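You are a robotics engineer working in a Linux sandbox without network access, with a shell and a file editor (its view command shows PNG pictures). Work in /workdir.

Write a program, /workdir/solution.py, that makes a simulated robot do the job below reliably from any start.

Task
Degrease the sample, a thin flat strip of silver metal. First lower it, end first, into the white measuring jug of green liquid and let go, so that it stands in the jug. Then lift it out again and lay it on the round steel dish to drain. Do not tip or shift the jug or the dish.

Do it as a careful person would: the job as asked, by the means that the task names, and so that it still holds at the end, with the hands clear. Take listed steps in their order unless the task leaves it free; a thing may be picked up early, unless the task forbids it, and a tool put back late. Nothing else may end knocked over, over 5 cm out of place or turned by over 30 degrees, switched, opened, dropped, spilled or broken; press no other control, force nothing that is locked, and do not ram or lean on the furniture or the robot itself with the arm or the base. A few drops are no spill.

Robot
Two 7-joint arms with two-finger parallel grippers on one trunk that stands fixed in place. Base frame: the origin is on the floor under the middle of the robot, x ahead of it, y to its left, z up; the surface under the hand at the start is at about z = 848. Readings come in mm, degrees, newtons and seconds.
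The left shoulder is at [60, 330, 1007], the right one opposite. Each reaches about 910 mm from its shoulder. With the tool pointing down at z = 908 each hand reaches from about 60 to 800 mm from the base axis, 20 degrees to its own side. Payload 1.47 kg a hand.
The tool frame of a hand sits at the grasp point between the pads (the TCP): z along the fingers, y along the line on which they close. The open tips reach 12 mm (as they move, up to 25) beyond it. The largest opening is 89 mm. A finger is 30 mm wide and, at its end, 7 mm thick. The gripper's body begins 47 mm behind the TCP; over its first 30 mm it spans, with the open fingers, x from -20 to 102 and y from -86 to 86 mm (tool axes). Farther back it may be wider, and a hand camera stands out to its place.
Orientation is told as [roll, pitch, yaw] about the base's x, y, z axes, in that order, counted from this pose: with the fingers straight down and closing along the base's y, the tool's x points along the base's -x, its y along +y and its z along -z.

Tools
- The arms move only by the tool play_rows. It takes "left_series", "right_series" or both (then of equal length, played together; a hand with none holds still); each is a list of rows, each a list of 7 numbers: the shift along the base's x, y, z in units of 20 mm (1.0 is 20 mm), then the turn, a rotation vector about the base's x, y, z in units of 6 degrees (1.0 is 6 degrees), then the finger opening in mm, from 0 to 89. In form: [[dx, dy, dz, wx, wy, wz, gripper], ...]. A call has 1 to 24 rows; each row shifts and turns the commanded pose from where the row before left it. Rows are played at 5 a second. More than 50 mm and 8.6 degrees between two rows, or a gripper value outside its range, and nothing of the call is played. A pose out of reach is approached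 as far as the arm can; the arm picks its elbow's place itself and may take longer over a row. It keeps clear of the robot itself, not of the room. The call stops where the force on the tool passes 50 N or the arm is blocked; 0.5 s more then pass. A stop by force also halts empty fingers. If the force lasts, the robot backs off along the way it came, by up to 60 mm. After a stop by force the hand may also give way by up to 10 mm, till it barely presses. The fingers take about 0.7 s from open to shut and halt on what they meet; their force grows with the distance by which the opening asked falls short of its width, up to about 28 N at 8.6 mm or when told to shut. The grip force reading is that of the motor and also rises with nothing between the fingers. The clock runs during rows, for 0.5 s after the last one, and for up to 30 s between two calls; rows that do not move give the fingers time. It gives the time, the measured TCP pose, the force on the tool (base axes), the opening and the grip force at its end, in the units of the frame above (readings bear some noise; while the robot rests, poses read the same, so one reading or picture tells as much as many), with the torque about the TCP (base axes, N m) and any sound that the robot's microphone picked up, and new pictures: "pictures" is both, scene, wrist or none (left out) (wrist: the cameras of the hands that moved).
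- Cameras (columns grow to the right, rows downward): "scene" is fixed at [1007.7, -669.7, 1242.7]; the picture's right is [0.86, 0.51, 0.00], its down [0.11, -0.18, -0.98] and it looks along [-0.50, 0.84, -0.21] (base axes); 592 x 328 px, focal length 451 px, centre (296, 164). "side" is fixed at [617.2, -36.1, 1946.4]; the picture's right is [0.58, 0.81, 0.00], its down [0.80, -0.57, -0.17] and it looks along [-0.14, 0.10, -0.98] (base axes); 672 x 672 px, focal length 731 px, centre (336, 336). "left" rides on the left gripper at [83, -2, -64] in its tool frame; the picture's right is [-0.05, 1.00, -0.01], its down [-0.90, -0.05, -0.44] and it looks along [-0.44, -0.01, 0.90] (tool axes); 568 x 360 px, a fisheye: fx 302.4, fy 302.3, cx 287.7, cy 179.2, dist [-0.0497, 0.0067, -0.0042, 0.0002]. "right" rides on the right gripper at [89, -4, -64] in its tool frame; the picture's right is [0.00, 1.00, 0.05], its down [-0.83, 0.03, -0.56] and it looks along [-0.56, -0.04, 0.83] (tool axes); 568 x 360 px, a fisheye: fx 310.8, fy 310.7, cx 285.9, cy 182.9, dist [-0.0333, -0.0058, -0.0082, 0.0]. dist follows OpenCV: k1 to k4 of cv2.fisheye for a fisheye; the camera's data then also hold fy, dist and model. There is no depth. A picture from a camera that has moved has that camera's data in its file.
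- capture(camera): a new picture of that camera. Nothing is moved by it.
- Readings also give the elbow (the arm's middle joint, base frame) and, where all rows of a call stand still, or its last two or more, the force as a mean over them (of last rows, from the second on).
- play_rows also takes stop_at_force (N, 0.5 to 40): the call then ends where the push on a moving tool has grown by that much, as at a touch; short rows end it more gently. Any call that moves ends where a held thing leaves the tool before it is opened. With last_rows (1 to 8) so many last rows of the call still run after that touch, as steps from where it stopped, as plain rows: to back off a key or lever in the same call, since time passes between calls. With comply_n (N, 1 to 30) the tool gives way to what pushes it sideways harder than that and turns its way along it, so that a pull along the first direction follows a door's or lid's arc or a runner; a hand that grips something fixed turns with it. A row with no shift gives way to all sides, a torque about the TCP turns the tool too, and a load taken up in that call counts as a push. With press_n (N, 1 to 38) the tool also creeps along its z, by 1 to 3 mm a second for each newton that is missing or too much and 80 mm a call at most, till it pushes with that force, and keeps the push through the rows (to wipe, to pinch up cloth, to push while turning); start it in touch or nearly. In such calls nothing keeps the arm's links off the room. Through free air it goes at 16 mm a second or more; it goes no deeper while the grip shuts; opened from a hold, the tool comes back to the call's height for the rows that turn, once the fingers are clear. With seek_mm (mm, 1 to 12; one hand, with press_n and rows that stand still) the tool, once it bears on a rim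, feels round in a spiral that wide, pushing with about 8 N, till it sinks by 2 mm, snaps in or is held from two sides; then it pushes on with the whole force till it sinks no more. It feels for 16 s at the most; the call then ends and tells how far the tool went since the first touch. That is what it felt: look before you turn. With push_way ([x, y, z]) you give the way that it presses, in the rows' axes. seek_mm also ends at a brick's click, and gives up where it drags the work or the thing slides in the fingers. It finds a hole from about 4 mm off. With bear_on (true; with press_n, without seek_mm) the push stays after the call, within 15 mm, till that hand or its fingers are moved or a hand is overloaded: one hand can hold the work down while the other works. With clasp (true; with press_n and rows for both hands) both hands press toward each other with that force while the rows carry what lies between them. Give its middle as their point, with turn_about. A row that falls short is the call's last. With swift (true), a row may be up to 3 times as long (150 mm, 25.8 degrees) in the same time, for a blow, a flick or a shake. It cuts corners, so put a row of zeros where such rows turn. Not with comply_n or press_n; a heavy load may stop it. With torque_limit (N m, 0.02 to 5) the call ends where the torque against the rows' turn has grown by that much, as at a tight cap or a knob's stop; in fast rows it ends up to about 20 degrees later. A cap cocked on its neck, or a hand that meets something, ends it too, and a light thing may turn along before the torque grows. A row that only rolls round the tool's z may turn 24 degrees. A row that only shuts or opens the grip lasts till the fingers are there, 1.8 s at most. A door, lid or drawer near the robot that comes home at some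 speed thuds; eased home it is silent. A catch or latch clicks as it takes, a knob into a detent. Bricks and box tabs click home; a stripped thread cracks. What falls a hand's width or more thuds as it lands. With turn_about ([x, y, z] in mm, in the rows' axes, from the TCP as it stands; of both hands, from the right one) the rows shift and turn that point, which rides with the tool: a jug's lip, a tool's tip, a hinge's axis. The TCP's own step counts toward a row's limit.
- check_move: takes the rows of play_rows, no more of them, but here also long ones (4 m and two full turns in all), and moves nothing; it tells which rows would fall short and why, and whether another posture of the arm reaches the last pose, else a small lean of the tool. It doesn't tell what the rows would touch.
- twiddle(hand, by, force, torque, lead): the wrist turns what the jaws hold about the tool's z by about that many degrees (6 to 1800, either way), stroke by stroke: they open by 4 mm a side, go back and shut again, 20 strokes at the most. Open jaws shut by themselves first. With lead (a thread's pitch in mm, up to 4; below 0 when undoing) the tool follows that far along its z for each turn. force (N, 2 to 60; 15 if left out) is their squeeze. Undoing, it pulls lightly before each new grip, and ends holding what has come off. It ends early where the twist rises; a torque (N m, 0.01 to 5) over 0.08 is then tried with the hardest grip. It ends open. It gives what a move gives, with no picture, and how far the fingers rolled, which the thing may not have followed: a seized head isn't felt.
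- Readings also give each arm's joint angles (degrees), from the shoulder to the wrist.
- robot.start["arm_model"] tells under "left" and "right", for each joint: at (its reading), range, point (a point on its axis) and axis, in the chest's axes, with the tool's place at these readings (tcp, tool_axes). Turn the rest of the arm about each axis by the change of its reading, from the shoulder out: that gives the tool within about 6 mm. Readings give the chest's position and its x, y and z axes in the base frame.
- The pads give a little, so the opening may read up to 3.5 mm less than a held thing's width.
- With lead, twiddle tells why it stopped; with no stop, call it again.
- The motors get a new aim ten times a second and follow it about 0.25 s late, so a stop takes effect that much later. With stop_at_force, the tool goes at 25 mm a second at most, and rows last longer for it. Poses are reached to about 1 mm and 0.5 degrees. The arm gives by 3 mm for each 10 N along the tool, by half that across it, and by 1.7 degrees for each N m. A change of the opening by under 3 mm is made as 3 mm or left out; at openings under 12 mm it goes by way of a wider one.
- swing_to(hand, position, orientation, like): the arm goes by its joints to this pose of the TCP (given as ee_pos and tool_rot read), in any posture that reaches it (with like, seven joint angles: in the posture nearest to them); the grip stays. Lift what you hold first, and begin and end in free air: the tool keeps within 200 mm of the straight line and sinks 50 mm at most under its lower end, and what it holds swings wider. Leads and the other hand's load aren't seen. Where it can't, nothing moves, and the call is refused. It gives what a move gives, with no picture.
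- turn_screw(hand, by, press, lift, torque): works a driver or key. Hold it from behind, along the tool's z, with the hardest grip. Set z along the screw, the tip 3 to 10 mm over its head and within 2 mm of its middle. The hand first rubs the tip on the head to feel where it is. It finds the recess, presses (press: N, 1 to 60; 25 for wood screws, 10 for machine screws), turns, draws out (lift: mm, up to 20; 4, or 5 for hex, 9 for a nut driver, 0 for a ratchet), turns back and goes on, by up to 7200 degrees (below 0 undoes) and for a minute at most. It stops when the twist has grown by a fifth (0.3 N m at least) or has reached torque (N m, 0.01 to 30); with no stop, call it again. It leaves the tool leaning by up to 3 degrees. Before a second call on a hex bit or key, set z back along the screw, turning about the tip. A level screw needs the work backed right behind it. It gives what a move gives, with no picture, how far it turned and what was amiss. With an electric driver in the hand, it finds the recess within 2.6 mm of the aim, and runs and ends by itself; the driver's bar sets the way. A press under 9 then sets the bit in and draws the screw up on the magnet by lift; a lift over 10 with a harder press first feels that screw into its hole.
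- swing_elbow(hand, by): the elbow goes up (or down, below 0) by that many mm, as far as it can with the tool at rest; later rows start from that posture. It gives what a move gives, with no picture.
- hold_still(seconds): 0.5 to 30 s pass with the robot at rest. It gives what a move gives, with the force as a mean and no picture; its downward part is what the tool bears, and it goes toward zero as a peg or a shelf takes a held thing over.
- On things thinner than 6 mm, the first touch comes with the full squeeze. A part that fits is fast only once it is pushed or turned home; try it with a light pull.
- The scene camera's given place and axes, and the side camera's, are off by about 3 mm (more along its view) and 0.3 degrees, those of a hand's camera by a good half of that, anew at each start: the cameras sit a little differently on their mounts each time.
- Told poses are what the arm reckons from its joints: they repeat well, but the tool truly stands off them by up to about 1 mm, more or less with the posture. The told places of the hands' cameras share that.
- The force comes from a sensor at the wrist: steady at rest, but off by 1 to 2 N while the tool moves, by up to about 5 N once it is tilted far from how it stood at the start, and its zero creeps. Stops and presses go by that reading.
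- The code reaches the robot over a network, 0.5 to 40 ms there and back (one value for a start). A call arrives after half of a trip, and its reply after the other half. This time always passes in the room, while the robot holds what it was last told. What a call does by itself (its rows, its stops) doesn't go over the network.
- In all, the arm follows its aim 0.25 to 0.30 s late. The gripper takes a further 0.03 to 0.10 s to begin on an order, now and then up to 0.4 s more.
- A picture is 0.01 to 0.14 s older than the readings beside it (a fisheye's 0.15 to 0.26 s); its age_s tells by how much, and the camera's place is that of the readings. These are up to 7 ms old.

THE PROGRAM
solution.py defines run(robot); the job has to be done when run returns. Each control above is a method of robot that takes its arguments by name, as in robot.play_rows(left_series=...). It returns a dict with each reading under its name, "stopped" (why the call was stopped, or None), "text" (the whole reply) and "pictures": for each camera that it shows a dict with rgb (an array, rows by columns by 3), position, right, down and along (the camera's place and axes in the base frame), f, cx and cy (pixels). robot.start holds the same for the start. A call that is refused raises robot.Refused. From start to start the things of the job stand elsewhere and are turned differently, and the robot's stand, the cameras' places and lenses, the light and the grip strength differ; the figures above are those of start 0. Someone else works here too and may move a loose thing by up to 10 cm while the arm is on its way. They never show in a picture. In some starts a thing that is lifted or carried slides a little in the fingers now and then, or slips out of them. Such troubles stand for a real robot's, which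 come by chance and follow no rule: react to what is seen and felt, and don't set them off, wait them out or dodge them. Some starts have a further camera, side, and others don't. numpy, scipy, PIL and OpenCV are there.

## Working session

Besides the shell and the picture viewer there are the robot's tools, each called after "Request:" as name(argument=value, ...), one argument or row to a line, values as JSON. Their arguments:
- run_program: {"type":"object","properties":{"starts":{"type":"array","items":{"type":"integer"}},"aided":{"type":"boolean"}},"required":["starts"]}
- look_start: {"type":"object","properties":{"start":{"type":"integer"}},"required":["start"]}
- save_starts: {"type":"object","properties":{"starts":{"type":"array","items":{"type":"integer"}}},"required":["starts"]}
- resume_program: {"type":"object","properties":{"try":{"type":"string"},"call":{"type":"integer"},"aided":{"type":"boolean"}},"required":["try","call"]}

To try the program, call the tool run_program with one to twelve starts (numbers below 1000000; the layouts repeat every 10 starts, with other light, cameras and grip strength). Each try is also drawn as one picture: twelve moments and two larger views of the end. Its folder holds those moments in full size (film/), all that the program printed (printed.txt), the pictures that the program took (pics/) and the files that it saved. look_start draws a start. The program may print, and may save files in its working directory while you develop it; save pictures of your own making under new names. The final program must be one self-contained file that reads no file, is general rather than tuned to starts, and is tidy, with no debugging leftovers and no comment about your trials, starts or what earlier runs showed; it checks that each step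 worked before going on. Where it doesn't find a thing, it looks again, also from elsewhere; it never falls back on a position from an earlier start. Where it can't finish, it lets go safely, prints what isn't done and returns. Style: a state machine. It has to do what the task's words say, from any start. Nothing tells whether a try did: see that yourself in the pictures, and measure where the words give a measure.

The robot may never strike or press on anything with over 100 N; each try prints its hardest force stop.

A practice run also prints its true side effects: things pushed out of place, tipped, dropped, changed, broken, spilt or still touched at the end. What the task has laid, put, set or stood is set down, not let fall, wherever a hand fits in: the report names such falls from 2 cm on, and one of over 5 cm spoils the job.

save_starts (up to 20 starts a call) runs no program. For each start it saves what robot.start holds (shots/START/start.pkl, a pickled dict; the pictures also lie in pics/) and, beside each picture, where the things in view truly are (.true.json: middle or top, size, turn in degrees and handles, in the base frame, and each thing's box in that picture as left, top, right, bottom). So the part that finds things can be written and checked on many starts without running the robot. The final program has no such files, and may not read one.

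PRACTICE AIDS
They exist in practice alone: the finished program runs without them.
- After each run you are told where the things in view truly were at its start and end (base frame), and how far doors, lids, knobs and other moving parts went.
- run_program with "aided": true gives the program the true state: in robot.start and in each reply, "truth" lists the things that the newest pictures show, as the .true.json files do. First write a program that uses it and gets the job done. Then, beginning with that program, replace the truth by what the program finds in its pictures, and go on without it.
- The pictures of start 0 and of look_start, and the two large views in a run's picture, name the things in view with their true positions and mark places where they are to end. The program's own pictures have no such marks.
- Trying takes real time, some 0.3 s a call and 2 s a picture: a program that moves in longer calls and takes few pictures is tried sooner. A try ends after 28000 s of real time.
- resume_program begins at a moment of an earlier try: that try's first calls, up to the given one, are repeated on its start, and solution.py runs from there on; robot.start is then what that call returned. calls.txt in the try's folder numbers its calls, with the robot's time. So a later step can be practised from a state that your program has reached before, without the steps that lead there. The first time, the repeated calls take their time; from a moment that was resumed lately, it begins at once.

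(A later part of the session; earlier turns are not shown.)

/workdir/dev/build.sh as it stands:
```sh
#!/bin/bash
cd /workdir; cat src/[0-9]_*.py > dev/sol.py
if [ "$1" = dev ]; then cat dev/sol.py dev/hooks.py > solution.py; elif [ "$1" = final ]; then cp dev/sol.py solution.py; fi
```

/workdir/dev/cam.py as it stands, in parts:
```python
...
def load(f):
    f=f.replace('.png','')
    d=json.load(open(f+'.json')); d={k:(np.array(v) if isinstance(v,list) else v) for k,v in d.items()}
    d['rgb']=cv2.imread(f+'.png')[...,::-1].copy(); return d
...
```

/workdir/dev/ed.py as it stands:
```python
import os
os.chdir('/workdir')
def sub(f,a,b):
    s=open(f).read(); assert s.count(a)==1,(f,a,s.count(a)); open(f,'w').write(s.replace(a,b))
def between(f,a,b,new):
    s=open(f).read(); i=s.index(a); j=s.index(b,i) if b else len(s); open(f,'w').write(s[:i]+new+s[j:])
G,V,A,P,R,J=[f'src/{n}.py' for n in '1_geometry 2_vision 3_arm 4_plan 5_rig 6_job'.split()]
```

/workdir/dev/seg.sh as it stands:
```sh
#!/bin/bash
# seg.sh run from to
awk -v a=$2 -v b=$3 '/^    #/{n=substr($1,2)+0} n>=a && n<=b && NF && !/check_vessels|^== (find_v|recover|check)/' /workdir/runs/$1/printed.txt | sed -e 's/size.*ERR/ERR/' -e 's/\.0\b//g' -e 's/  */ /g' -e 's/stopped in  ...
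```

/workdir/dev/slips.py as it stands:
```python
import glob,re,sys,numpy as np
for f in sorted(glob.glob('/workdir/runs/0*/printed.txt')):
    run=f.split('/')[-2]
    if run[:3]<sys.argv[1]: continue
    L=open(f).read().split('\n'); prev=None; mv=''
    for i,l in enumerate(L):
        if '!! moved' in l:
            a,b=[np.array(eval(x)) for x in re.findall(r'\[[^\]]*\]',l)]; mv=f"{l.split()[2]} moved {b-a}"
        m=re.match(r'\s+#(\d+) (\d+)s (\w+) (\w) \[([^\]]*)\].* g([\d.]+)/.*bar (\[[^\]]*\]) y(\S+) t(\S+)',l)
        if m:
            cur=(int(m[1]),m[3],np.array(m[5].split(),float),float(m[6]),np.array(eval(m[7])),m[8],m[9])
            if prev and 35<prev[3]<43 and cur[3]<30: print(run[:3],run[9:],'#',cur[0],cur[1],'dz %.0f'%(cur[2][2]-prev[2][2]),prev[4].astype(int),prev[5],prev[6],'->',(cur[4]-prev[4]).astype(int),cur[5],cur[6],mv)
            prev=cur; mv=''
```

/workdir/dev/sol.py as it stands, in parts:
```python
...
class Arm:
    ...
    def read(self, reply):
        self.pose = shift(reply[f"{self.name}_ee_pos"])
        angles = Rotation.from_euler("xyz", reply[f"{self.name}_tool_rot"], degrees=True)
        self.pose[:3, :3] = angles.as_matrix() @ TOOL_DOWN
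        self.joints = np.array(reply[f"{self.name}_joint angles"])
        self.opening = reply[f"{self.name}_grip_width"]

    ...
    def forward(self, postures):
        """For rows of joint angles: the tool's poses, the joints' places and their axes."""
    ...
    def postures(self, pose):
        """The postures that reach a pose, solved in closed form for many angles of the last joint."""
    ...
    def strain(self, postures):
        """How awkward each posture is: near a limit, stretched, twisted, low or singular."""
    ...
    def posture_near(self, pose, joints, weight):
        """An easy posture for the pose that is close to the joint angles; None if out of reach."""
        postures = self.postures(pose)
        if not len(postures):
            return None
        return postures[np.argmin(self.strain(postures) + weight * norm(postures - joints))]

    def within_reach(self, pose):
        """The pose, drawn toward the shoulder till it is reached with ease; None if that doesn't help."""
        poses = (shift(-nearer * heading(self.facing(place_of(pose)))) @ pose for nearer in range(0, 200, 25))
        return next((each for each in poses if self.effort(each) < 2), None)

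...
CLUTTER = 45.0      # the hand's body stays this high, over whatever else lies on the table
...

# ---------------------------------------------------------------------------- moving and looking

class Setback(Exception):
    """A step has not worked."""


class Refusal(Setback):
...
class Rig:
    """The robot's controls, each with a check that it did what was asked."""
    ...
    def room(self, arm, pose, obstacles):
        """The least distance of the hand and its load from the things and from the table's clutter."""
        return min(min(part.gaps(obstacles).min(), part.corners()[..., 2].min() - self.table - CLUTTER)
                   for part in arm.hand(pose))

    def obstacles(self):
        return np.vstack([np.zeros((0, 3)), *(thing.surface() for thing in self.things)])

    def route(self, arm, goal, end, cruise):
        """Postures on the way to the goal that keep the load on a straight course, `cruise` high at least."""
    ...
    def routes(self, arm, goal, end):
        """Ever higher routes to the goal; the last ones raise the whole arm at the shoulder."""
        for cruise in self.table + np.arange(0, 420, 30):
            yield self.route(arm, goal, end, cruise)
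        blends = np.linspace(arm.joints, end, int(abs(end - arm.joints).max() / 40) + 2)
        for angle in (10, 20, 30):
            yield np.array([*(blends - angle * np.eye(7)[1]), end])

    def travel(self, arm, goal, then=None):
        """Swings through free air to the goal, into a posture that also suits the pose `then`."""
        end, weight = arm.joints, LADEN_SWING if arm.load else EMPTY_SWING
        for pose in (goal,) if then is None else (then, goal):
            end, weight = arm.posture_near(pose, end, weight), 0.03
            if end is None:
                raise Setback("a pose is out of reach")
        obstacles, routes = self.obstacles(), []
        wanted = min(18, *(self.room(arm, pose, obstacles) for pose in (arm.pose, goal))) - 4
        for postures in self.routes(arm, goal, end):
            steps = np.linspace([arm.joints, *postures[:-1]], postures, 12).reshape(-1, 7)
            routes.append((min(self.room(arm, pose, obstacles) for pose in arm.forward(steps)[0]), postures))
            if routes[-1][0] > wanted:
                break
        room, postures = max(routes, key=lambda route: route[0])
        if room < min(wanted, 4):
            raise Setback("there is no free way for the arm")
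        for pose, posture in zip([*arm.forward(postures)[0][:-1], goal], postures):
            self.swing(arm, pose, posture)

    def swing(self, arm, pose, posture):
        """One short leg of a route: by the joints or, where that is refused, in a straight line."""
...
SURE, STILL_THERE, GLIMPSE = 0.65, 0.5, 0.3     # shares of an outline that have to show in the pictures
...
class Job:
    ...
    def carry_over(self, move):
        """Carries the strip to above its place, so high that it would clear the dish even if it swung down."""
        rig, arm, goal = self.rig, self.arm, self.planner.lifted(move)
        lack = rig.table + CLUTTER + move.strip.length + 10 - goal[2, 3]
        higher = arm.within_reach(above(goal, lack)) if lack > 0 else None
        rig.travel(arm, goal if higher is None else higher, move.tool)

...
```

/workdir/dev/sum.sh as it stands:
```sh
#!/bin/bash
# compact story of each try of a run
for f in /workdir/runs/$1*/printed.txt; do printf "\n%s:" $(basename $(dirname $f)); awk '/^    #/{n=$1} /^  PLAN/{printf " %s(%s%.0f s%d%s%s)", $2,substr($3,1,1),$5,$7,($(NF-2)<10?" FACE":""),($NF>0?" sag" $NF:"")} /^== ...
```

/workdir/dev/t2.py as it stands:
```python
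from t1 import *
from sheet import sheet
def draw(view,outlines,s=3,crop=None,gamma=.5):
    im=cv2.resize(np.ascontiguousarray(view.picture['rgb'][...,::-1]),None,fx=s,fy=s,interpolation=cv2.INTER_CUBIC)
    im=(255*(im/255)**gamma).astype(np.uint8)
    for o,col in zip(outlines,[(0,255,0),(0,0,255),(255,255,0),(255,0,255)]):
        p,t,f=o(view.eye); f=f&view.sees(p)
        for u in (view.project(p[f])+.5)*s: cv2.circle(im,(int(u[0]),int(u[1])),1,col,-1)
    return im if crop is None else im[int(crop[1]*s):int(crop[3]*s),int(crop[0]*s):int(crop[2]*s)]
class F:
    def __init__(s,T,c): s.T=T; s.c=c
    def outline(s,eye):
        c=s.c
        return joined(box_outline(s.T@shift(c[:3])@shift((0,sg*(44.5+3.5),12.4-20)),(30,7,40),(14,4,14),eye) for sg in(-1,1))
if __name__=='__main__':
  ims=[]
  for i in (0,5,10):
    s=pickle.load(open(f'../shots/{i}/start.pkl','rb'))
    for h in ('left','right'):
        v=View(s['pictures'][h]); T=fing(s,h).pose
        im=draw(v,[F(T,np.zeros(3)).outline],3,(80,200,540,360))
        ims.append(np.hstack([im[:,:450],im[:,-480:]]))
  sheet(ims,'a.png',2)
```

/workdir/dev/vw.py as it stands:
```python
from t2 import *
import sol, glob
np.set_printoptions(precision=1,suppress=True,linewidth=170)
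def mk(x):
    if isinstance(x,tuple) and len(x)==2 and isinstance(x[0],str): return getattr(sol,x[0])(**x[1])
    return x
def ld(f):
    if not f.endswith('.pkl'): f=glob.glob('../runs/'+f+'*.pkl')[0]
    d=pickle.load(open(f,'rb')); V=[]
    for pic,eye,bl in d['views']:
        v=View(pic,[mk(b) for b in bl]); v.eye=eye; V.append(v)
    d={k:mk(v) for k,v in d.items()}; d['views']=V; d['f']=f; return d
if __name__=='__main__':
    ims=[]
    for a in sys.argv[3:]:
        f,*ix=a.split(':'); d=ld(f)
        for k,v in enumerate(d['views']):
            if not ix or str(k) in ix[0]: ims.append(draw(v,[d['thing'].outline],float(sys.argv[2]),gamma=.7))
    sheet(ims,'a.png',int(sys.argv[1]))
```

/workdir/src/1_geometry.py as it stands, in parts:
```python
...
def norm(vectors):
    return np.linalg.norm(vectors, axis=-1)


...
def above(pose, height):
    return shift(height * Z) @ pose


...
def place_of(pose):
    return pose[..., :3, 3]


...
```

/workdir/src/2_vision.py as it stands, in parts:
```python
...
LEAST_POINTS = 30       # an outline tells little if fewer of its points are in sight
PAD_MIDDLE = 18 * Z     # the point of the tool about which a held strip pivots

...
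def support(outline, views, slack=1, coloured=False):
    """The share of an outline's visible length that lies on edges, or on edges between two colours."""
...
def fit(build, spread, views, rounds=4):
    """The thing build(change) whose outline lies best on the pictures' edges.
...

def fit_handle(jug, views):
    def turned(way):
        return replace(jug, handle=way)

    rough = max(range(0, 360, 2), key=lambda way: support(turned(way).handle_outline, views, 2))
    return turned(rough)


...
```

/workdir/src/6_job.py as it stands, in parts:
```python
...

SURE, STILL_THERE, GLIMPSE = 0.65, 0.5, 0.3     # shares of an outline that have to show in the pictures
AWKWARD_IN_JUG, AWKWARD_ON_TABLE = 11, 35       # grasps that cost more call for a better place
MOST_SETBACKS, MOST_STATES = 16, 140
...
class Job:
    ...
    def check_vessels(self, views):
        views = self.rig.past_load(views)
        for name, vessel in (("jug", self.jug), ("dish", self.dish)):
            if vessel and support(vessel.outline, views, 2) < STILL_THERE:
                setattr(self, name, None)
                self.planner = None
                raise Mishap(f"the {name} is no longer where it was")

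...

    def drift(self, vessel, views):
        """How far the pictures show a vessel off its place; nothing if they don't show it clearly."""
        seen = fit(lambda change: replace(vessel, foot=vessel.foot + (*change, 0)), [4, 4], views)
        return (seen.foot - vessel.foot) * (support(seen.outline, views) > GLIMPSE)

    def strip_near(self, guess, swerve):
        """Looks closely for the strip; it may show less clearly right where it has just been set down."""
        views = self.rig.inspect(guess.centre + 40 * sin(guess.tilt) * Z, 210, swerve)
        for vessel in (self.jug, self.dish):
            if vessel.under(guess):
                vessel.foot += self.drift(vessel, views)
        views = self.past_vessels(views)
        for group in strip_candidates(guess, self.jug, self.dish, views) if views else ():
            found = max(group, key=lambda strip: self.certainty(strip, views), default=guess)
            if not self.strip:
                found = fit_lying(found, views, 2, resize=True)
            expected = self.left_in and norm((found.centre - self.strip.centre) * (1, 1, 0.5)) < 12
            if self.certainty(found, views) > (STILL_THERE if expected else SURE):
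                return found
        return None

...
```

```bash
cd /workdir && bash dev/sum.sh 024 700; python dev/slips.py 022; for s in 281 286; do grep -n "== lay" -A22 runs/024_start$s/printed.txt | grep -v check_vessels | sed -e 's/^[0-9]*-//' -e 's/size.*ERR/ERR/' -e 's/  */ /g' -e 's/stopped in row.*/STOP/' | cut -c1-140 | sed -n '/measure_hold/,/find_strip/p'; done
```

```text
024_start261: take(l6 s0) #42 TAKE: slipped; take(l7 s0) dip(l6 s1) take(l4 s25) lay(l3 s25) #147 LAY: slid; lay(l1 s40) #188 Done: ; 188 calls 286 s cpu 106;

024_start280: take(r7 s0) #42 TAKE: slipped; take(l9 s0) #61 TAKE: GONE; take(r9 s0) dip(r7 s2) #97 DIP: slipped; take(r7 s0) #121 TAKE: slipped; take(r8 s0) dip(r7 s2) take(l5 s25) lay(l3 s25) #221 Done: ; 221 calls 405.6 s cpu 169;

024_start281: take(l8 s0) #33 TAKE: GONE; take(l8 s0) dip(l8 s0) take(l8 s0) lay(l5 s0) #124 !! moved dish [747, 97, 872] -> [745, 97, 872]; #135 Done: ; 135 calls 237.3 s cpu 89;

024_start282: take(l6 s0) dip(l6 s0) take(l3 s0) lay(l1 s1) #111 Done: ; 111 calls 170.6 s cpu 53;

024_start283: take(r8 s0) #38 TAKE: slipped; take(r11 s0) dip(r10 s-2) #74 !! moved jug [799, -232, 909] -> [805, -255, 909]; #81 !! moved jug [805, -255, 909] -> [806, -251, 909]; #82 !! moved jug [806, -251, 909] -> [807, -248, 909]; take(r4 s15) lay(r2 s15) #138 Done: ; 138 calls 241.4 s cpu 90;

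024_start284: take(r16 s0) dip(r16 s-1) take(r13 s35) restand(l999 s-180) lay(r8 s33) #116 Done: ; 116 calls 196 s cpu 61;

024_start285: take(r11 s0) dip(r12 s0) #56 DIP: slid; dip(r999 s-5) lay(r1 s-5) put_back take(r14 s0) dip(r13 s0) #121 DIP: slid; dip(r16 s-5) take(r8 s25) lay(r6 s21) #202 Done: ; 202 calls 327.9 s cpu 128;

024_start286: take(l12 s0) dip(l12 s1) #52 DIP: slid; dip(l12 s-2) take(r9 s25) lay(r5 s29) #132 Done: ; 132 calls 230.9 s cpu 89;

024_start287: take(l9 s0) dip(l10 s0) take(l5 s15) #86 !! moved jug [651, -162, 901] -> [652, -164, 901]; #87 TAKE: slipped; take(l4 s15) #113 TAKE: slipped; take(l4 s15) lay(l3 s16) #174 Done: ; 174 calls 260.7 s cpu 78;

024_start288: take(l9 s0) #33 TAKE: GONE; take(l9 s0) dip(l18 s-3) take(r9 s0) lay(r1 s-3) #144 Done: ; 144 calls 210.4 s cpu 50;

024_start289: take(r7 s0) dip(r10 s-1) take(l6 s15) #85 !! moved jug [614, 33, 901] -> [609, 30, 901]; #86 TAKE: slipped; take(l3 s15) lay(l2 s15) #144 Done: ; 144 calls 238.4 s cpu 74;

024_start294: take(r17 s0) dip(r20 s-1) take(r16 s35) restand(l999 s-180) lay(r8 s36) #114 Done: ; 114 calls 192.9 s cpu 65;
022 242 # 40 play_ dz 36 [357 -95 866] 26.0 0 -> [  1   1 -11] 28.0 0 
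022 244 # 96 play_ dz 52 [ 854 -153  934] 0.0 76 -> [  3   3 -10] 13.0 82 
022 245 # 46 play_ dz 46 [ 601 -205  864] -53.0 0 -> [ -1  -2 -13] -62.0 0 
023 261 # 147 play_ dz -14 [749  96 913] -14.0 40 -> [-16  -8 -29] 0.0 13 dish moved [ 0. -4.  0.]
023 263 # 46 swing dz 83 [ 443 -158  915] -42.0 0 -> [ -7   8 -58] -48.0 0 
024 261 # 42 play_ dz 37 [389 -44 866] 72.0 0 -> [  0  -2 -12] 77.0 0 
024 280 # 42 play_ dz 46 [425  -8 863] -1.0 0 -> [ -4   0 -12] 9.0 0 
024 280 # 97 swing dz 123 [382 -68 910] 9.0 0 -> [  0   1 -59] 10.0 0 
024 280 # 121 play_ dz 12 [382 -67 851] 10.0 0 -> [1 0 0] 10.0 0 
024 283 # 38 play_ dz 12 [ 442 -157  857] -42.0 0 -> [1 1 0] -42.0 0 
024 287 # 87 play_ dz 60 [ 680 -168  919] -44.0 79 -> [ 1 -4  1] -53.0 82 jug moved [ 1. -2.  0.]
024 287 # 113 play_ dz 44 [ 681 -172  920] -54.0 83 -> [3 2 0] -49.0 85 
024 289 # 86 play_ dz 73 [615  58 930] -137.0 75 -> [ -3  -1 -11] -128.0 77 jug moved [-5. -3.  0.]
 SEE measure_hold v24 sup 0.73 [0.8, 0.77, 0.64, 0.0] strip [ 768.5 103.6 1031. ] az -165.0 tilt 8.3 ERR [ 3.5 0.6 -3. ] (yaw 15.0 tilt 9)
 SEE drift v27 sup 0.81 [0.81] dish [747.3 98.2 894.6] r 74.6 h 44.7 handle None ERR [-0.7 0.2 1.6] yaw -62.0
 #115 210s play_ l [702.1 86.4 949.4] F[-0.1 -0.3 -2.5] g40.0/23.9 bar [764.0, 103.0, 947.0] y15.0 t13 rel [-60.7 0.1 20.8] 
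 SEE measure_hold v28 sup 0.80 [0.85, 0.83, 0.73, 0.0] strip [767.3 103.9 944. ] az -165.1 tilt 12.6 ERR [ 3.3 0.9 -3. ] (yaw 15.0 tilt 13)
 SEE drift v31 sup 0.85 [0.85] dish [747. 98. 894.6] r 74.6 h 44.7 handle None ERR [-1. -0. 1.6] yaw -62.0
 #121 214s play_ l [700.8 86.5 949.2] F[ 0.1 -0.3 -2.6] g40.0/24.4 bar [763.0, 103.0, 946.0] y15.0 t13 rel [-60.6 -0. 21.9] 
 #122 217s play_ l [701. 85.5 912.6] F[-0.2 -0.1 -2.5] g40.0/23.7 bar [763.0, 102.0, 909.0] y15.0 t13 rel [-60.4 -0. 21.9] 
 #123 220s play_ l [700.8 85.5 892.6] F[ 0.1 -0.3 -1.6] g40.0/23.9 bar [763.0, 102.0, 890.0] y15.0 t13 rel [-60.8 -0.2 21.2] STOP
 #124 222s play_ l [702.8 85.3 894.3] F[2. 0.6 0.7] g52.8/0.1 bar [762.0, 101.0, 884.0] y15.0 t13 
 !! moved dish [747.0, 97.0, 872.0] -> [745.0, 97.0, 872.0]
 #125 224s play_ l [701. 84.8 951. ] F[ 0.1 -0.4 -0.6] g53.6/0.0 bar [761.0, 101.0, 884.0] y15.0 t13 
== find_strip #125 t=224 cpu=87
 SEE measure_hold v29 sup 0.85 [0.92, 0.71, 0.86, 0.96] strip [ 870.1 3.5 1034.9] az -150.0 tilt 7.7 ERR [ 1.1 -0.5 -0.1] (yaw -150.0 tilt 8
 SEE drift v32 sup 0.79 [0.79] dish [853. -6.4 891.2] r 75.2 h 42.5 handle None ERR [0. 0.6 0.2] yaw -33.0
 #114 204s play_ r [811.6 -30.1 954.5] F[-0.6 -0.6 -2.3] g39.9/20.4 bar [869.0, 3.0, 946.0] y-150.0 t7 rel [49.2 0.2 45.2] 
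 SEE measure_hold v33 sup 0.85 [0.78, 0.71, 0.92, 0.98] strip [870.3 3.9 947.1] az -149.9 tilt 6.3 ERR [1.3 0.9 1.1] (yaw -150.0 tilt 6)
 SEE drift v36 sup 0.76 [0.76] dish [853.2 -7.2 891.2] r 75.2 h 42.5 handle None ERR [ 0.2 -0.2 0.2] yaw -33.0
 #120 209s play_ r [813. -30.4 954.2] F[ 0. 0. -1.] g39.9/21.1 bar [867.0, 1.0, 919.0] y-150.0 t23 rel [30.1 -0.2 65.1] 
 #121 212s play_ r [811.4 -30.8 914.6] F[-0.7 -1. -0.2] g39.9/21.0 bar [869.0, 3.0, 897.0] y-150.0 t3 rel [44. -0.6 53.3] 
 #122 216s play_ r [812.1 -30.3 891.7] F[0.7 0.2 1.4] g39.9/21.2 bar [869.0, 3.0, 885.0] y-150.0 t10 rel [49.8 -0.4 43.7] STOP
 #123 217s play_ r [812.7 -29.7 892.8] F[1.5 1.5 1.9] g53.1/0.0 bar [868.0, 2.0, 882.0] y-150.0 t13 
 #124 219s play_ r [811.5 -30.9 949. ] F[-0.7 -0.4 -0.2] g53.7/0.1 bar [867.0, 2.0, 882.0] y-150.0 t13 
== find_strip #124 t=219 cpu=87
```

```bash
cd /workdir && bash dev/seg.sh 024_start283 60 84 | cut -c1-150; ls runs/024_start283/film | tr '\n' ' '
```

```text
 #62 110s play_ r [397. -114.9 876.1] F[0. 0.1 0.5] g53.2/0.7 bar [443, -156, 857] y-42 t0 STOP
 #63 111s play_ r [396.8 -115.1 878.5] F[-0.1 -0.3 0.3] g52.8/0.1 bar [443, -156, 857] y-42 t0 
 #64 112s play_ r [396.6 -115.3 878.4] F[-0.1 -0.1 0.1] g40/27.8 bar [442, -157, 857] y-42 t0 rel [-61.7 0.3 21.3] 
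 #65 114s play_ r [396.4 -114.7 890.8] F[-0.1 -0.2 -2.2] g40/27.5 bar [442, -156, 869] y-42 t0 rel [-61.6 0.7 21.5] 
 #66 116s play_ r [396.5 -115.8 936.1] F[-0.1 -0.3 -2.4] g40/28.1 bar [442, -157, 915] y-42 t0 rel [-61.3 0.7 21.3] 
 SEE measure_hold v11 sup 0.65 [0.85, 0.83, 0.8, 0.3] strip [442.7 -158.4 914. ] az 137.2 tilt 1.8 ERR [0.7 -1.4 0. ] (yaw -42 tilt 0)
== choose_goal #71 t=117 cpu=50
 PLAN dip right cost 9.5 slant -2 roll 180 g [62.1 -0. 23.7] az 15 rise 79 tool [796.2 -218.8 990.4] span 40 sag 0
== dip #71 t=117 cpu=50
 #72 122s swing r [397. -115.5 1055.2] F[0. -0.1 -2.3] g40/27.1 dq 1 bar [443, -157, 1034] y-42 t0 rel [-61.9 0.8 21.4] 
 #73 124s swing r [543.6 -120.2 1058.8] F[-1. -0.2 -2. ] g40/27.4 dq 1 bar [564, -177, 1033] y-79 t26 rel [-61.9 0.2 21.8] 
 #74 125s swing r [683.4 -155.7 1085.5] F[-1. -0.6 -1.8] g40/27.6 dq 1 bar [686, -196, 1034] y-106 t52 rel [-61.7 -0.1 21.9] 
 !! moved jug [799, -232, 909] -> [805, -255, 909]
 #75 128s swing r [796.1 -217.6 1123.4] F[-0.9 -0.5 -2.4] g40/27.3 dq 75 bar [808, -215, 1059] y-163 t81 rel [-61.6 0.4 22.4] 
 SEE measure_hold v14 sup 0.72 [0.93, 0.63, 0.99, 0.38] strip [809.5 -214.5 1056.6] az 16.1 tilt 79 ERR [1.5 0.5 -2.4] (yaw -163 tilt 81)
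 SEE drift v17 sup 0.00 [0] jug [783.6 -222.1 964.9] r 47.6 h 111.6 handle 324 ERR [-7. 22. 0.9] yaw -37
 #81 134s play_ r [793.6 -220.2 1124.3] F[-1.4 -0.3 -2.3] g40/27.7 bar [805, -217, 1060] y-165 t81 rel [-61.6 0.2 22. ] 
 !! moved jug [805, -255, 909] -> [806, -251, 909]
 #82 139s play_ r [794. -220.7 1030.1] F[-1.7 -1.4 -2. ] g40/27.7 bar [805, -218, 966] y-165 t81 rel [-61.4 0.4 21.6] 
 !! moved jug [806, -251, 909] -> [807, -248, 909]
 #83 141s play_ r [793.9 -219.2 1010. ] F[-1.9 -0.8 -2. ] g40/28.1 bar [805, -217, 946] y-163 t81 rel [-61.3 0.7 21.7] 
 #84 145s play_ r [793.4 -219.8 991.8] F[-1. -1. 0.6] g40/27.6 bar [805, -217, 927] y-164 t81 rel [-62. 0.4 22.2] STOP
00_0s.png 01_12s.png 02_31s.png 03_64s.png 04_72s.png 05_103s.png 06_117s.png 07_129s.png 08_149s.png 09_201s.png 10_217s.png 11_241s.png 
```

```bash
cd /workdir && grep "check_vessels v1[56]" runs/024_start283/printed.txt | cut -c1-90; for f in runs/01[2-9]*/printed.txt runs/02*/printed.txt; do awk -v n=$(basename $(dirname $f)) '/^==/{s=$2} / swing /{for(i=1;i<=NF;i++) if($i=="dq" && $(i+1)>=20) {l=($0~/rel/)?"LOAD":""; match($0,/\[[^]]*\]/); print n,s,$1,$4,substr($0,RSTART,RLENGTH),$(i+1),l}}' $f; done > dev/dq.txt; wc -l dev/dq.txt; cat runs/01[2-9]*/printed.txt runs/02*/printed.txt | grep -c " swing "; awk '{print $2}' dev/dq.txt | sort | uniq -c | tr '\n' ' '; echo; grep -v "survey\|finish" dev/dq.txt | sed 's/_start/ /; s/  */ /g' | tail -40; grep -l "" runs/024_start283/pics/* | head -0; sed -n 74,75p runs/024_start283/calls.txt
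```

```text
  SEE check_vessels v15 sup 0.51 [0.0, 0.64, 0.45, 0.37] jug [ 783.6 -222.1  964.9] r 47.6
  SEE check_vessels v16 sup 0.95 [0.0, 0.98, 0.95, 0.89] dish [ 626.3 -108.9  896. ] r 75.
85 dev/dq.txt
3413
      6 dip       9 find_strip       3 find_vessels      24 finish       1 rearrange       3 survey      39 take 
016 196 find_strip #23 r [ 332.1 -365.3 1215.9] 20 
016 199 find_vessels #15 r [ 337.2 -373.8 1210.4] 22 
017 200 take #80 r [ 325.5 -374.2 1210.2] 20 
017 201 take #28 r [ 330.3 -369.9 1224.1] 26 
017 201 take #57 l [ 330. 362.3 1219.2] 21 
017 203 find_strip #111 r [ 592. -137.2 1013. ] 22 
017 206 take #29 r [ 320.8 -370.3 1213.3] 24 
018 211 take #28 r [ 326.8 -380.2 1216.3] 23 
018 211 take #57 l [ 328.3 367.6 1213.7] 21 
018 215 take #32 l [ 324.8 368.4 1209.5] 20 
018 216 take #28 r [ 329.3 -368.4 1223. ] 23 
018 225 take #33 l [ 334.2 381. 1209.9] 20 
018 226 take #28 r [ 330.3 -372.2 1210.2] 22 
018 235 take #32 l [ 333.5 372.8 1213.6] 21 
018 235 take #145 l [ 333.3 373.1 1214.3] 21 
022 211 take #28 r [ 326.3 -380.8 1216.5] 23 
022 240 dip #52 r [ 574.7 19. 1079.8] 20 LOAD
022 241 take #28 r [ 327.9 -382.4 1219.5] 25 
022 245 take #32 l [ 330.2 375.6 1211.3] 20 
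022 246 take #28 r [ 326.8 -382. 1215.6] 24 
022 247 find_vessels #15 r [ 326.8 -377.6 1211.8] 21 
022 247 find_strip #24 l [ 328.6 367.7 1210.7] 21 
022 247 take #32 r [ 327.3 -378.2 1211.9] 20 
022 251 take #29 r [ 318.4 -376.1 1211.4] 23 
023 260 dip #52 r [ 575.2 18. 1080.8] 24 LOAD
023 261 take #28 r [ 324.5 -375.7 1209.8] 23 
023 263 dip #100 r [ 799.6 -219.2 1123.7] 84 LOAD
023 266 take #28 r [ 324.1 -374.9 1217.1] 24 
023 267 take #28 r [ 335.2 -373.7 1213.1] 21 
023 268 take #28 r [ 333.1 -376.5 1227.8] 46 
023 269 take #32 r [ 324.3 -369.3 1211.6] 22 
023 269 take #54 r [ 324. -369.4 1211.7] 22 
024 261 take #29 r [ 324.9 -375.6 1210.6] 23 
024 281 take #29 r [ 333. -363.9 1222. ] 25 
024 283 dip #75 r [ 796.1 -217.6 1123.4] 75 LOAD
024 286 take #29 r [ 332.9 -370.2 1218.4] 25 
024 287 take #28 r [ 334.2 -370.9 1211.6] 21 
024 288 take #29 r [ 333.1 -370.9 1223.8] 44 
024 289 find_vessels #15 r [ 328.4 -368.5 1212.7] 22 
024 289 find_strip #24 l [ 329.7 365. 1215. ] 21 
74 125.1 s swing_to
75 127.8 s swing_to
```

```bash
cd /workdir/dev && grep LOAD dq.txt | tr '\n' ';'; echo; cat > t18.py <<'E'
from vw import *
import os
st=pickle.load(open(sorted(glob.glob('../shots/*3/start.pkl'))[0],'rb'))
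class Rb: start=st
rig=Rig(Rb); arm=rig.arms[1]
a=ld('024_start283/v11'); b=ld('024_start283/v14')
arm.load=a['load']; arm.pose=a['tool']; arm.opening=40
rig.things=[a['jug'],a['dish']]; rig.table=a['jug'].foot[2]
arm.joints=arm.posture_near(a['tool'],arm.joints,0.003); print(arm.joints, arm.limits)
def swing(arm,pose,posture):
    P=arm.forward(np.linspace(arm.joints,posture,12))[0]
    print(place_of(pose),posture,round(min(rig.room(arm,p,rig.obstacles()) for p in P))); arm.joints=posture; arm.pose=pose
rig.swing=swing
rig.travel(arm,b['tool'],above(b['tool'],-133))
Q=arm.postures(b['tool']); print(np.c_[Q,arm.strain(Q)][::max(len(Q)//14,1)].round().astype(int))
E
OMP_NUM_THREADS=1 python t18.py; python -c "
from PIL import Image
a=[Image.open('../runs/024_start283/film/'+n) for n in ('06_117s.png','07_129s.png')]
s=Image.new('RGB',(sum(i.width for i in a),a[0].height)); s.paste(a[0],(0,0)); s.paste(a[1],(a[0].width,0)); s.thumbnail((1200,600)); s.save('a.png')"
```

```text
012_start162 dip #49 l [ 719.4   62.2 1120.7] 29 LOAD;013_start183 dip #77 r [ 798.  -218.6 1120.2] 25 LOAD;022_start240 dip #52 r [ 574.7   19.  1079.8] 20 LOAD;023_start260 dip #52 r [ 575.2   18.  1080.8] 24 LOAD;023_start263 dip #100 r [ 799.6 -219.2 1123.7] 84 LOAD;024_start283 dip #75 r [ 796.1 -217.6 1123.4] 75 LOAD;
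[  45.9  -11.7  -12.8  134.5   -3.3   57.  -102. ] [[-175. -116. -175.   -3. -175.  -95. -175.]
 [ 175.  118.  175.  181.  175.  178.  175.]]
[ 396.6 -115.7 1054.9] [  44.3  -15.9  -10.1  118.6   -3.    77.  -102. ] 13
[ 544.8 -118.8 1057.7] [ 20.6  -9.3   3.6 121.8  -3.2  40.9 -72. ] 118
[ 683.5 -154.1 1084.4] [  3.5   4.7  13.4 118.   11.5   4.9 -54. ] 68
[ 796.3 -217.8 1123.4] [-11.9  27.9  21.2 103.  -12.8 -29.3   0. ] 13
[[ -35   79  109   90   41  -52 -123    1]
 [ -38   68   97   93   42  -45 -108    1]
 [ -39   58   87   96   40  -39  -93    1]
 [ -39   50   78   99   34  -35  -78    0]
 [ -37   44   69  101   27  -32  -63    0]
 [ -34   38   60  102   18  -30  -48    0]
 [ -29   34   50  103    9  -29  -33    0]
 [ -22   31   38  104   -1  -29  -18    0]
 [ -14   28   24  103  -11  -29   -3    0]
 [  -3   27    8  102  -20  -30   12    0]
 [  10   28  -10  100  -29  -32   27    0]
 [  23   30  -29   98  -36  -36   42    0]
 [  34   36  -48   95  -40  -40   57    0]
 [  42   45  -65   93  -42  -46   72    0]
 [  46   56  -80   90  -40  -53   87    0]
 [  46   69  -95   87  -35  -60  102    1]
 [  42   81 -110   85  -28  -66  117    1]]
```

View /workdir/dev/a.png

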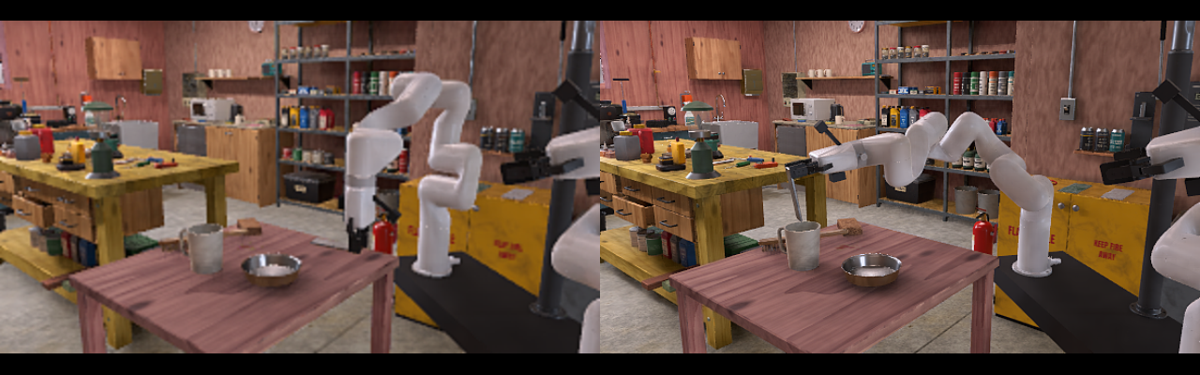

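```bash
cd /workdir && for f in runs/01[2-9]*/printed.txt runs/02*/printed.txt; do awk -v n=$(basename $(dirname $f)) '/SEE check_vessels/{s=$0; sub(/.*ERR \[/,"",s); split(s,e," "); d=sqrt(e[1]^2+e[2]^2); print $5, (d>7?"MOVED":"ok"), int(d), n"/"$3}' $f; done > dev/cv.txt; grep -c ok dev/cv.txt; grep ok dev/cv.txt | sort -n | head -14 | sed 's/_start/_/' | tr '\n' ';'; echo; grep MOVED dev/cv.txt | grep -v 017_start205 | sort -n | sed 's/_start/_/' | tr '\n' ';'
cd dev && python - <<'E'
from ed import *
between(R,'        obstacles, routes = self.obstacles(), []','        for pose, posture in zip([*arm.forward(postures)','''        obstacles, routes = self.obstacles(), []
        ends = [(place_of(pose), self.room(arm, pose, obstacles)) for pose in (arm.pose, goal)]
        for postures in self.routes(arm, goal, end):
            poses = arm.forward(np.linspace([arm.joints, *postures[:-1]], postures, 12).reshape(-1, 7))[0]
            rooms = np.array([self.room(arm, pose, obstacles) for pose in poses])
            wanted = np.minimum(*(room + norm(place_of(poses) - place) / 4 for place, room in ends))
            if rooms.min() > min(wanted.min(), 8) - 4:
                routes.append(((np.minimum(wanted, BERTH) - rooms).max(), postures))
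                if routes[-1][0] < 5:
                    break
        if not routes:
            raise Setback("there is no free way for the arm")
        postures = min(routes, key=lambda route: route[0])[1]
''')
sub(R,'''# ---------------------------------------------------------------------------- moving and looking

''','''# ---------------------------------------------------------------------------- moving and looking

BERTH = 45.0    # a swing may stray, so away from its ends it should pass all things this widely


''')
sub(J,'''        lack = rig.table + CLUTTER + move.strip.length + 10 - goal[2, 3]
        higher = arm.within_reach(above(goal, lack)) if lack > 0 else None
''','''        lack = rig.table + CLUTTER + move.strip.length + 10 - goal[2, 3]
        higher = arm.within_reach(above(goal, max(lack, BERTH)))
''')
E
cd .. && bash dev/build.sh dev && cat dev/t8.py | head -60
```

```text
1385
0.59 ok 0 017_206/v30;0.61 ok 0 017_206/v33;0.61 ok 0 017_206/v36;0.67 ok 0 017_206/v27;0.69 ok 3 017_205/v22;0.69 ok 3 017_205/v25;0.69 ok 3 017_205/v28;0.69 ok 3 024_289/v17;0.70 ok 0 017_206/v43;0.70 ok 2 023_261/v41;0.70 ok 3 017_205/v11;0.71 ok 0 017_206/v39;0.71 ok 3 018_205/v27;0.72 ok 3 018_205/v30;
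0.44 MOVED 28 018_235/v17;0.51 MOVED 23 024_283/v15;from t5 import *
import multiprocessing as mp, sol
class Fake:
    class Refused(Exception): pass
    def __init__(s,start): s.start=start; s.n=0
def run1(seed):
    rng=np.random.default_rng(seed); s=pickle.load(open(f'../shots/{seed%20}/start.pkl','rb'))
    arms,jug,dish,strip=world(seed%20); z=jug.foot[2]
    while seed>=10:
        jug=Jug(np.array([rng.uniform(590,835),rng.uniform(-230,120),z]),handle=rng.uniform(0,360))
        dish=Dish(np.array([rng.uniform(570,860),rng.uniform(-150,270),z]))
        strip=Strip(sloped([rng.uniform(330,760),rng.uniform(-300,170),z+3],rng.uniform(0,360),0))
        P=np.vstack([jug.surface(),dish.surface()]); P[:,2]=z+3
        if 160<norm(jug.foot-dish.foot)<345 and strip.boxes().gaps(P)[0]>30 and norm((jug.surface()-dish.foot)[:,:2]).min()>90 and norm(dish.foot[:2])<860 and norm(jug.foot[:2])<850: break
    rig=Rig(Fake(s)); rig.table=z; log=[]; 
    def call(control,**k):
        if control=='swing_to':
            a=[x for x in rig.arms if x.name==k['hand']][0]; log.append((abs(a.joints-k['like']).max(),bool(a.load))); a.joints=np.array(k['like']); a.pose=shift(k['position']); a.pose[:3,:3]=Rotation.from_euler('xyz',k['orientation'],degrees=True).as_matrix()@TOOL_DOWN
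    def to(a,pose):
        q=a.posture_near(pose,a.joints,.1)
        if q is None: raise Setback('glide unreachable')
        a.joints,a.pose=q,pose
    rig.call=call; rig.look=lambda *c:[None]; rig.past_load=lambda v:v
    P=Planner(rig.arms,jug,dish); out=''; t0=time.time()
    try:
        for a in rig.arms: rig.park(a)
        for k,on in enumerate((P.dip,P.lay)):
            rig.things=[jug,dish,strip,replace(jug,height=140)]
            if not rig.inspect(strip.centre+40*sin(strip.tilt)*Z,210): raise Setback('inspect')
            m=P.take(strip,on); out+=f' {m.arm.name[0]}{m.cost:.0f}s{abs(np.degrees(np.arctan2(-m.grasp[0,2],-m.grasp[2,2]))):.0f}'
            if m.cost>30: g,st=P.drag(strip,450*X); raise Setback(f'take; drag {g.cost:.0f} {st}')
            a=m.arm; rig.make_room_for(a); a.opening=54; rig.travel(a,above(m.tool,HOVER),m.tool); to(a,m.tool); a.opening=40; a.load=m.strip.at(inverse(m.grasp)); rig.things=[jug,dish]
            to(a,P.lifted(m)); d=on(Move(a,a.held(a.pose),m.grasp))
            if d.cost==np.inf: raise Setback('onward')
            n=len(log); rig.travel(a,P.lifted(d),d.tool); out+=f'({sum(l[0] for l in log[n:]):.0f})'; to(a,d.tool); a.load=None; a.opening=54; to(a,above(d.tool,HOVER))
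            strip=strip.at(standing(strip,jug,azimuth_of(d.strip.pose[:3,0]),90-d.strip.tilt+2.7)) if k==0 else d.strip
        rig.things=[jug,dish,strip]
        if not rig.inspect(strip.centre,210): raise Setback('inspect')
        for a in rig.arms: rig.park(a)
    except Setback as e: out+=f'\n  FAIL {e} jug {jug.foot[:2].round()} {jug.handle:.0f} dish {dish.foot[:2].round()} strip {strip.centre[:2].round()} {azimuth_of(strip.pose[:3,0]):.0f}\n'
    return f'{seed}:{out} {time.time()-t0:.0f}s'
if __name__=='__main__':
    with mp.Pool(2) as p: print(' | '.join(p.map(run1,range(int(sys.argv[1]),int(sys.argv[2])),1)))
```

```bash
cd /workdir/dev && grep -c BERTH ../src/5_rig.py ../src/6_job.py; python - <<'E'
from ed import *
between(J,'    def drift(self, vessel, views):','    def strip_near(self, guess, swerve):','')
s=open(J).read().replace('self.drift(','drift_of('); open(J,'w').write(s)
sub(J,'if vessel and support(vessel.outline, views, 2) < STILL_THERE:','if vessel and has_moved(vessel, views):')
sub(J,'SURE, STILL_THERE, GLIMPSE = 0.65, 0.5, 0.3     # shares of an outline that have to show in the pictures\n','')
sub(V,'PAD_MIDDLE = 18 * Z','SURE, STILL_THERE, GLIMPSE = 0.65, 0.5, 0.3     # shares of an outline that have to show in the pictures\nPAD_MIDDLE = 18 * Z')
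sub(V,'def fit_handle(jug, views):','''def drift_of(vessel, views, reach=4):
    """How far the pictures show a vessel off its place; nothing if they don't show it clearly."""
    seen = fit(lambda change: replace(vessel, foot=vessel.foot + (*change, 0)), [reach, reach], views)
    return (seen.foot - vessel.foot) * (support(seen.outline, views) > GLIMPSE)


def has_moved(vessel, views):
    """Whether the vessel hardly shows at its place, or only in part and better elsewhere."""
    share = support(vessel.outline, views, 2)
    return share < STILL_THERE or (share < 0.75 and norm(drift_of(vessel, views, 12)) > 10)


def fit_handle(jug, views):''')
E
cd .. && bash dev/build.sh dev && cd dev && cat > t19.py <<'E'
from vw import *
rows=[l.split() for l in open('cv.txt')]; o=[]
for sc,k,e,n in sorted(rows):
    if float(sc)<0.78:
        d=ld(n+'_'); o.append((k,round(float(norm(drift_of(d['thing'],d['views'],12))))))
for k in ('ok','MOVED'): print(k,[b for a,b in o if a==k])
E
OMP_NUM_THREADS=1 python t19.py
sed -i 's/rig.travel(a,P.lifted(d),d.tool)/G=P.lifted(d); H=a.within_reach(above(G,max(z+195-G[2,3],BERTH))); out+=("!" if H is None else ""); rig.travel(a,G if H is None else H,d.tool); out+=f"n{len(log)-n}"/; s/g,st=P.drag(strip,450\*X)/g=P.drag(strip,450*X); st=""/' t8.py; OMP_NUM_THREADS=1 python t8.py 0 30
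```

```text
../src/5_rig.py:2
../src/6_job.py:1
ok [14, 14, 14, 14, 4, 4, 4, 11, 13, 5, 5, 13, 4, 4, 4, 12, 6, 6, 4, 6, 1, 3, 6, 1, 0, 0, 5, 6, 6, 6]
MOVED [32, 20, 11, 12, 12, 12, 12, 11, 11, 11, 11, 11, 11, 11, 11, 11, 11, 11, 11, 11, 11, 11, 11, 11, 11, 11, 11, 11, 11, 11, 11, 11, 11, 11, 11]
0: r8s0n5(165) l4s25n5(104) 25s | 1: l6s0n4(129) l3s15n6(161) 23s | 2: l5s0n4(144) l2s15n5(110) 10s | 3: r5s0n4(146) r2s15n5(106) 8s | 4: r16s0n3(118) r13s35n6(157) 13s | 5: r10s0n3(140) r7s25n6(148) 16s | 6: l11s0n4(130) r8s30n5(106) 23s | 7: l5s0n4(135) l2s15n6(141) 12s | 8: l8s0n6(204) r3s0n4(96) 5s | 9: l5s0n3(104) l2s15n4(76) 14s | 10: r5s0n3(102) r2s15n6(135) 9s | 11: r7s0n3(123) l3s15n5(105) 10s | 12: r7s0n3(95) r4s15n6(148) 12s | 13: l13s0n3(132) l10s30n5(133) 12s | 14: l10s0n4(121) l7s15n6(152) 13s | 15: l5s0n3(116) l2s15n5(110) 10s | 16: l5s0n3(93) l2s15n5(114) 11s | 17: r6s0n4(147) r2s15n5(102) 7s | 18: r8s0n3(128) r6s15n6(146) 10s | 19: l7s0n3(88) r5s25n5(119) 9s | 20: r6s0n3(115) l2s15n4(75) 10s | 21: l6s0n3(90) l3s15n6(140) 11s | 22: r11s0n4(149) r8s25n6(140) 18s | 23: r5s0n3(80) l2s15n5(99) 10s | 24: l5s0n3(125) l2s15n5(105) 9s | 25: r5s0n3(116) r2s15n5(102) 8s | 26: r6s0n3(101) r3s15n6(174) 9s | 27: r8s0n3(106) r5s25n5(130) 15s | 28: l5s0n3(115) l2s15n6(134) 11s | 29: l8s0n4(133) l5s25n6(154) 13s/workdir/dev/t8.py:35: UserWarning: Gimbal lock detected. Setting third angle to zero since it is not possible to uniquely determine all angles.
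  n=len(log); G=P.lifted(d); H=a.within_reach(above(G,max(z+195-G[2,3],BERTH))); out+=("!" if H is None else ""); rig.travel(a,G if H is None else H,d.tool); out+=f"n{len(log)-n}"; out+=f'({sum(l[0] for l in log[n:]):.0f})'; to(a,d.tool); a.load=None; a.opening=54; to(a,above(d.tool,HOVER))
```

```bash
cd /workdir/dev && python - <<'E'
from ed import *
sub(V,'(share < 0.75 and norm(drift_of(vessel, views, 12)) > 10)','(share < SURE and norm(drift_of(vessel, views, 12)) > 16)')
E
cd .. && bash dev/build.sh dev && python -c "import solution"
```

```text
(no output)
```

Request:
run_program(
  starts=[283,300,301,302,303,304,305,306,307,308,309,314],
  aided=true,
)

```text
start 283: the program ran to its end; ended at 205 s after 138 calls; force stops 0; side effects: none; picture: runs/025_start283/film.png
truly, at the start (base frame, mm): marked flat bar middle [443.0, -157.0, 857.0], turned -42.0 degrees; measuring jug middle [799.0, -232.0, 909.0], turned -35.0 degrees; steel parts dish middle [626.0, -108.0, 875.0], turned -77.0 degrees
truly, at the end (base frame, mm): marked flat bar middle [638.0, -106.0, 886.0], turned 14.0 degrees; measuring jug middle [799.0, -232.0, 909.0], turned -36.0 degrees; steel parts dish middle [627.0, -108.0, 875.0], turned -77.0 degrees

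start 300: the program ran to its end; ended at 264 s after 169 calls; force stops 0; side effects: none; picture: runs/025_start300/film.png
truly, at the start (base frame, mm): marked flat bar middle [425.0, -7.0, 851.0], turned -1.0 degrees; measuring jug middle [638.0, -18.0, 903.0], turned 27.0 degrees; steel parts dish middle [794.0, 86.0, 869.0], turned 111.0 degrees
truly, at the end (base frame, mm): marked flat bar middle [788.0, 96.0, 880.0], turned -59.0 degrees; measuring jug middle [638.0, -18.0, 903.0], turned 28.0 degrees; steel parts dish middle [794.0, 86.0, 869.0], turned 111.0 degrees; sanding block middle [570.0, -299.0, 863.0], turned -78.0 degrees

start 301: the program ran to its end; ended at 348 s after 201 calls; force stops 0; side effects: none; picture: runs/025_start301/film.png
truly, at the start (base frame, mm): marked flat bar middle [389.0, -45.0, 854.0], turned 72.0 degrees; measuring jug middle [614.0, -153.0, 906.0], turned 3.0 degrees; steel parts dish middle [748.0, 98.0, 872.0], turned -62.0 degrees; sanding block middle [596.0, -283.0, 866.0], turned -94.0 degrees
truly, at the end (base frame, mm): marked flat bar middle [738.0, 107.0, 884.0], turned 135.0 degrees; measuring jug middle [617.0, -157.0, 906.0], turned 3.0 degrees; steel parts dish middle [748.0, 98.0, 872.0], turned -62.0 degrees; sanding block middle [596.0, -283.0, 866.0], turned -94.0 degrees

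start 302: the program ran to its end; ended at 180 s after 122 calls; force stops 0; side effects: none; picture: runs/025_start302/film.png
truly, at the start (base frame, mm): marked flat bar middle [357.0, -94.0, 855.0], turned 26.0 degrees; measuring jug middle [721.0, 56.0, 908.0], turned -26.0 degrees; steel parts dish middle [575.0, 172.0, 873.0], turned -21.0 degrees
truly, at the end (base frame, mm): marked flat bar middle [587.0, 165.0, 885.0], turned 150.0 degrees; measuring jug middle [725.0, 55.0, 908.0], turned -27.0 degrees; steel parts dish middle [575.0, 172.0, 873.0], turned -21.0 degrees; sanding block middle [562.0, -245.0, 867.0], turned 0.0 degrees

start 303: the program ran to its end; ended at 195 s after 144 calls; force stops 0; side effects: none; picture: runs/025_start303/film.png
truly, at the start (base frame, mm): marked flat bar middle [443.0, -157.0, 857.0], turned -42.0 degrees; measuring jug middle [799.0, -232.0, 909.0], turned -35.0 degrees; steel parts dish middle [626.0, -108.0, 875.0], turned -77.0 degrees
truly, at the end (base frame, mm): marked flat bar middle [640.0, -106.0, 886.0], turned 15.0 degrees; measuring jug middle [799.0, -232.0, 909.0], turned -35.0 degrees; steel parts dish middle [626.0, -108.0, 875.0], turned -77.0 degrees

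start 304: the program ran to its end; ended at 235 s after 160 calls; force stops 0; side effects: none; picture: runs/025_start304/film.png
truly, at the start (base frame, mm): marked flat bar middle [536.0, -274.0, 853.0], turned 52.0 degrees; measuring jug middle [842.0, -142.0, 905.0], turned 35.0 degrees; steel parts dish middle [833.0, 115.0, 871.0], turned -155.0 degrees
truly, at the end (base frame, mm): marked flat bar middle [825.0, 109.0, 882.0], turned -150.0 degrees; measuring jug middle [843.0, -142.0, 905.0], turned 35.0 degrees; steel parts dish middle [834.0, 114.0, 871.0], turned -153.0 degrees

start 305: the program ran to its end; ended at 210 s after 135 calls; force stops 0; side effects: none; picture: runs/025_start305/film.png
truly, at the start (base frame, mm): marked flat bar middle [601.0, -205.0, 851.0], turned -53.0 degrees; measuring jug middle [729.0, 66.0, 903.0], turned 48.0 degrees; steel parts dish middle [852.0, -44.0, 869.0], turned 177.0 degrees
truly, at the end (base frame, mm): marked flat bar middle [870.0, -34.0, 882.0], turned -151.0 degrees; measuring jug middle [730.0, 66.0, 903.0], turned 48.0 degrees; steel parts dish middle [852.0, -44.0, 869.0], turned 177.0 degrees

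start 306: the program ran to its end; ended at 266 s after 156 calls; force stops 0; side effects: none; picture: runs/025_start306/film.png
truly, at the start (base frame, mm): marked flat bar middle [422.0, -134.0, 852.0], turned -147.0 degrees; measuring jug middle [645.0, -226.0, 904.0], turned -51.0 degrees; steel parts dish middle [853.0, -7.0, 870.0], turned -33.0 degrees
truly, at the end (base frame, mm): marked flat bar middle [841.0, -12.0, 881.0], turned 29.0 degrees; measuring jug middle [646.0, -226.0, 904.0], turned -51.0 degrees; steel parts dish middle [853.0, -6.0, 870.0], turned -33.0 degrees

start 307: the program ran to its end; ended at 200 s after 134 calls; force stops 0; side effects: none; picture: runs/025_start307/film.png
truly, at the start (base frame, mm): marked flat bar middle [482.0, -85.0, 849.0], turned 175.0 degrees; measuring jug middle [650.0, -162.0, 901.0], turned -125.0 degrees; steel parts dish middle [740.0, 180.0, 867.0], turned -174.0 degrees; sanding block middle [553.0, -254.0, 861.0], turned -92.0 degrees
truly, at the end (base frame, mm): marked flat bar middle [726.0, 172.0, 879.0], turned -150.0 degrees; measuring jug middle [650.0, -162.0, 901.0], turned -125.0 degrees; steel parts dish middle [740.0, 180.0, 867.0], turned -174.0 degrees; sanding block middle [553.0, -254.0, 861.0], turned -92.0 degrees

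start 308: the program ran to its end; ended at 188 s after 131 calls; force stops 0; side effects: none; picture: runs/025_start308/film.png
truly, at the start (base frame, mm): marked flat bar middle [732.0, 145.0, 861.0], turned -151.0 degrees; measuring jug middle [788.0, -86.0, 914.0], turned 143.0 degrees; steel parts dish middle [606.0, 11.0, 879.0], turned -49.0 degrees; wire brush middle [581.0, 180.0, 879.0], turned -161.0 degrees
truly, at the end (base frame, mm): marked flat bar middle [620.0, 10.0, 891.0], turned 0.0 degrees; measuring jug middle [788.0, -86.0, 914.0], turned 143.0 degrees; steel parts dish middle [606.0, 11.0, 879.0], turned -49.0 degrees; lift table pump handle middle [279.0, -407.0, 795.0], turned to 0.0 degrees (shut 0.0, open 40.0)
truly, parts that move: lift table pump handle turns from 0 (shut) to 40 (open) degrees: 0 at the start, 0 to 0 on the way, 0 at the end

start 309: the program ran to its end; ended at 241 s after 154 calls; force stops 0; side effects: none; picture: runs/025_start309/film.png
truly, at the start (base frame, mm): marked flat bar middle [509.0, -116.0, 849.0], turned -145.0 degrees; measuring jug middle [614.0, 33.0, 901.0], turned -24.0 degrees; steel parts dish middle [736.0, 262.0, 867.0], turned 0.0 degrees
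truly, at the end (base frame, mm): marked flat bar middle [725.0, 252.0, 879.0], turned -135.0 degrees; measuring jug middle [614.0, 33.0, 901.0], turned -24.0 degrees; steel parts dish middle [736.0, 262.0, 867.0], turned 0.0 degrees

start 314: the program ran to its end; ended at 200 s after 129 calls; force stops 0; side effects: none; picture: runs/025_start314/film.png
truly, at the start (base frame, mm): marked flat bar middle [536.0, -274.0, 853.0], turned 52.0 degrees; measuring jug middle [842.0, -142.0, 905.0], turned 35.0 degrees; steel parts dish middle [833.0, 115.0, 871.0], turned -155.0 degrees
truly, at the end (base frame, mm): marked flat bar middle [850.0, 123.0, 883.0], turned -150.0 degrees; measuring jug middle [843.0, -142.0, 905.0], turned 35.0 degrees; steel parts dish middle [833.0, 115.0, 871.0], turned -155.0 degrees
```

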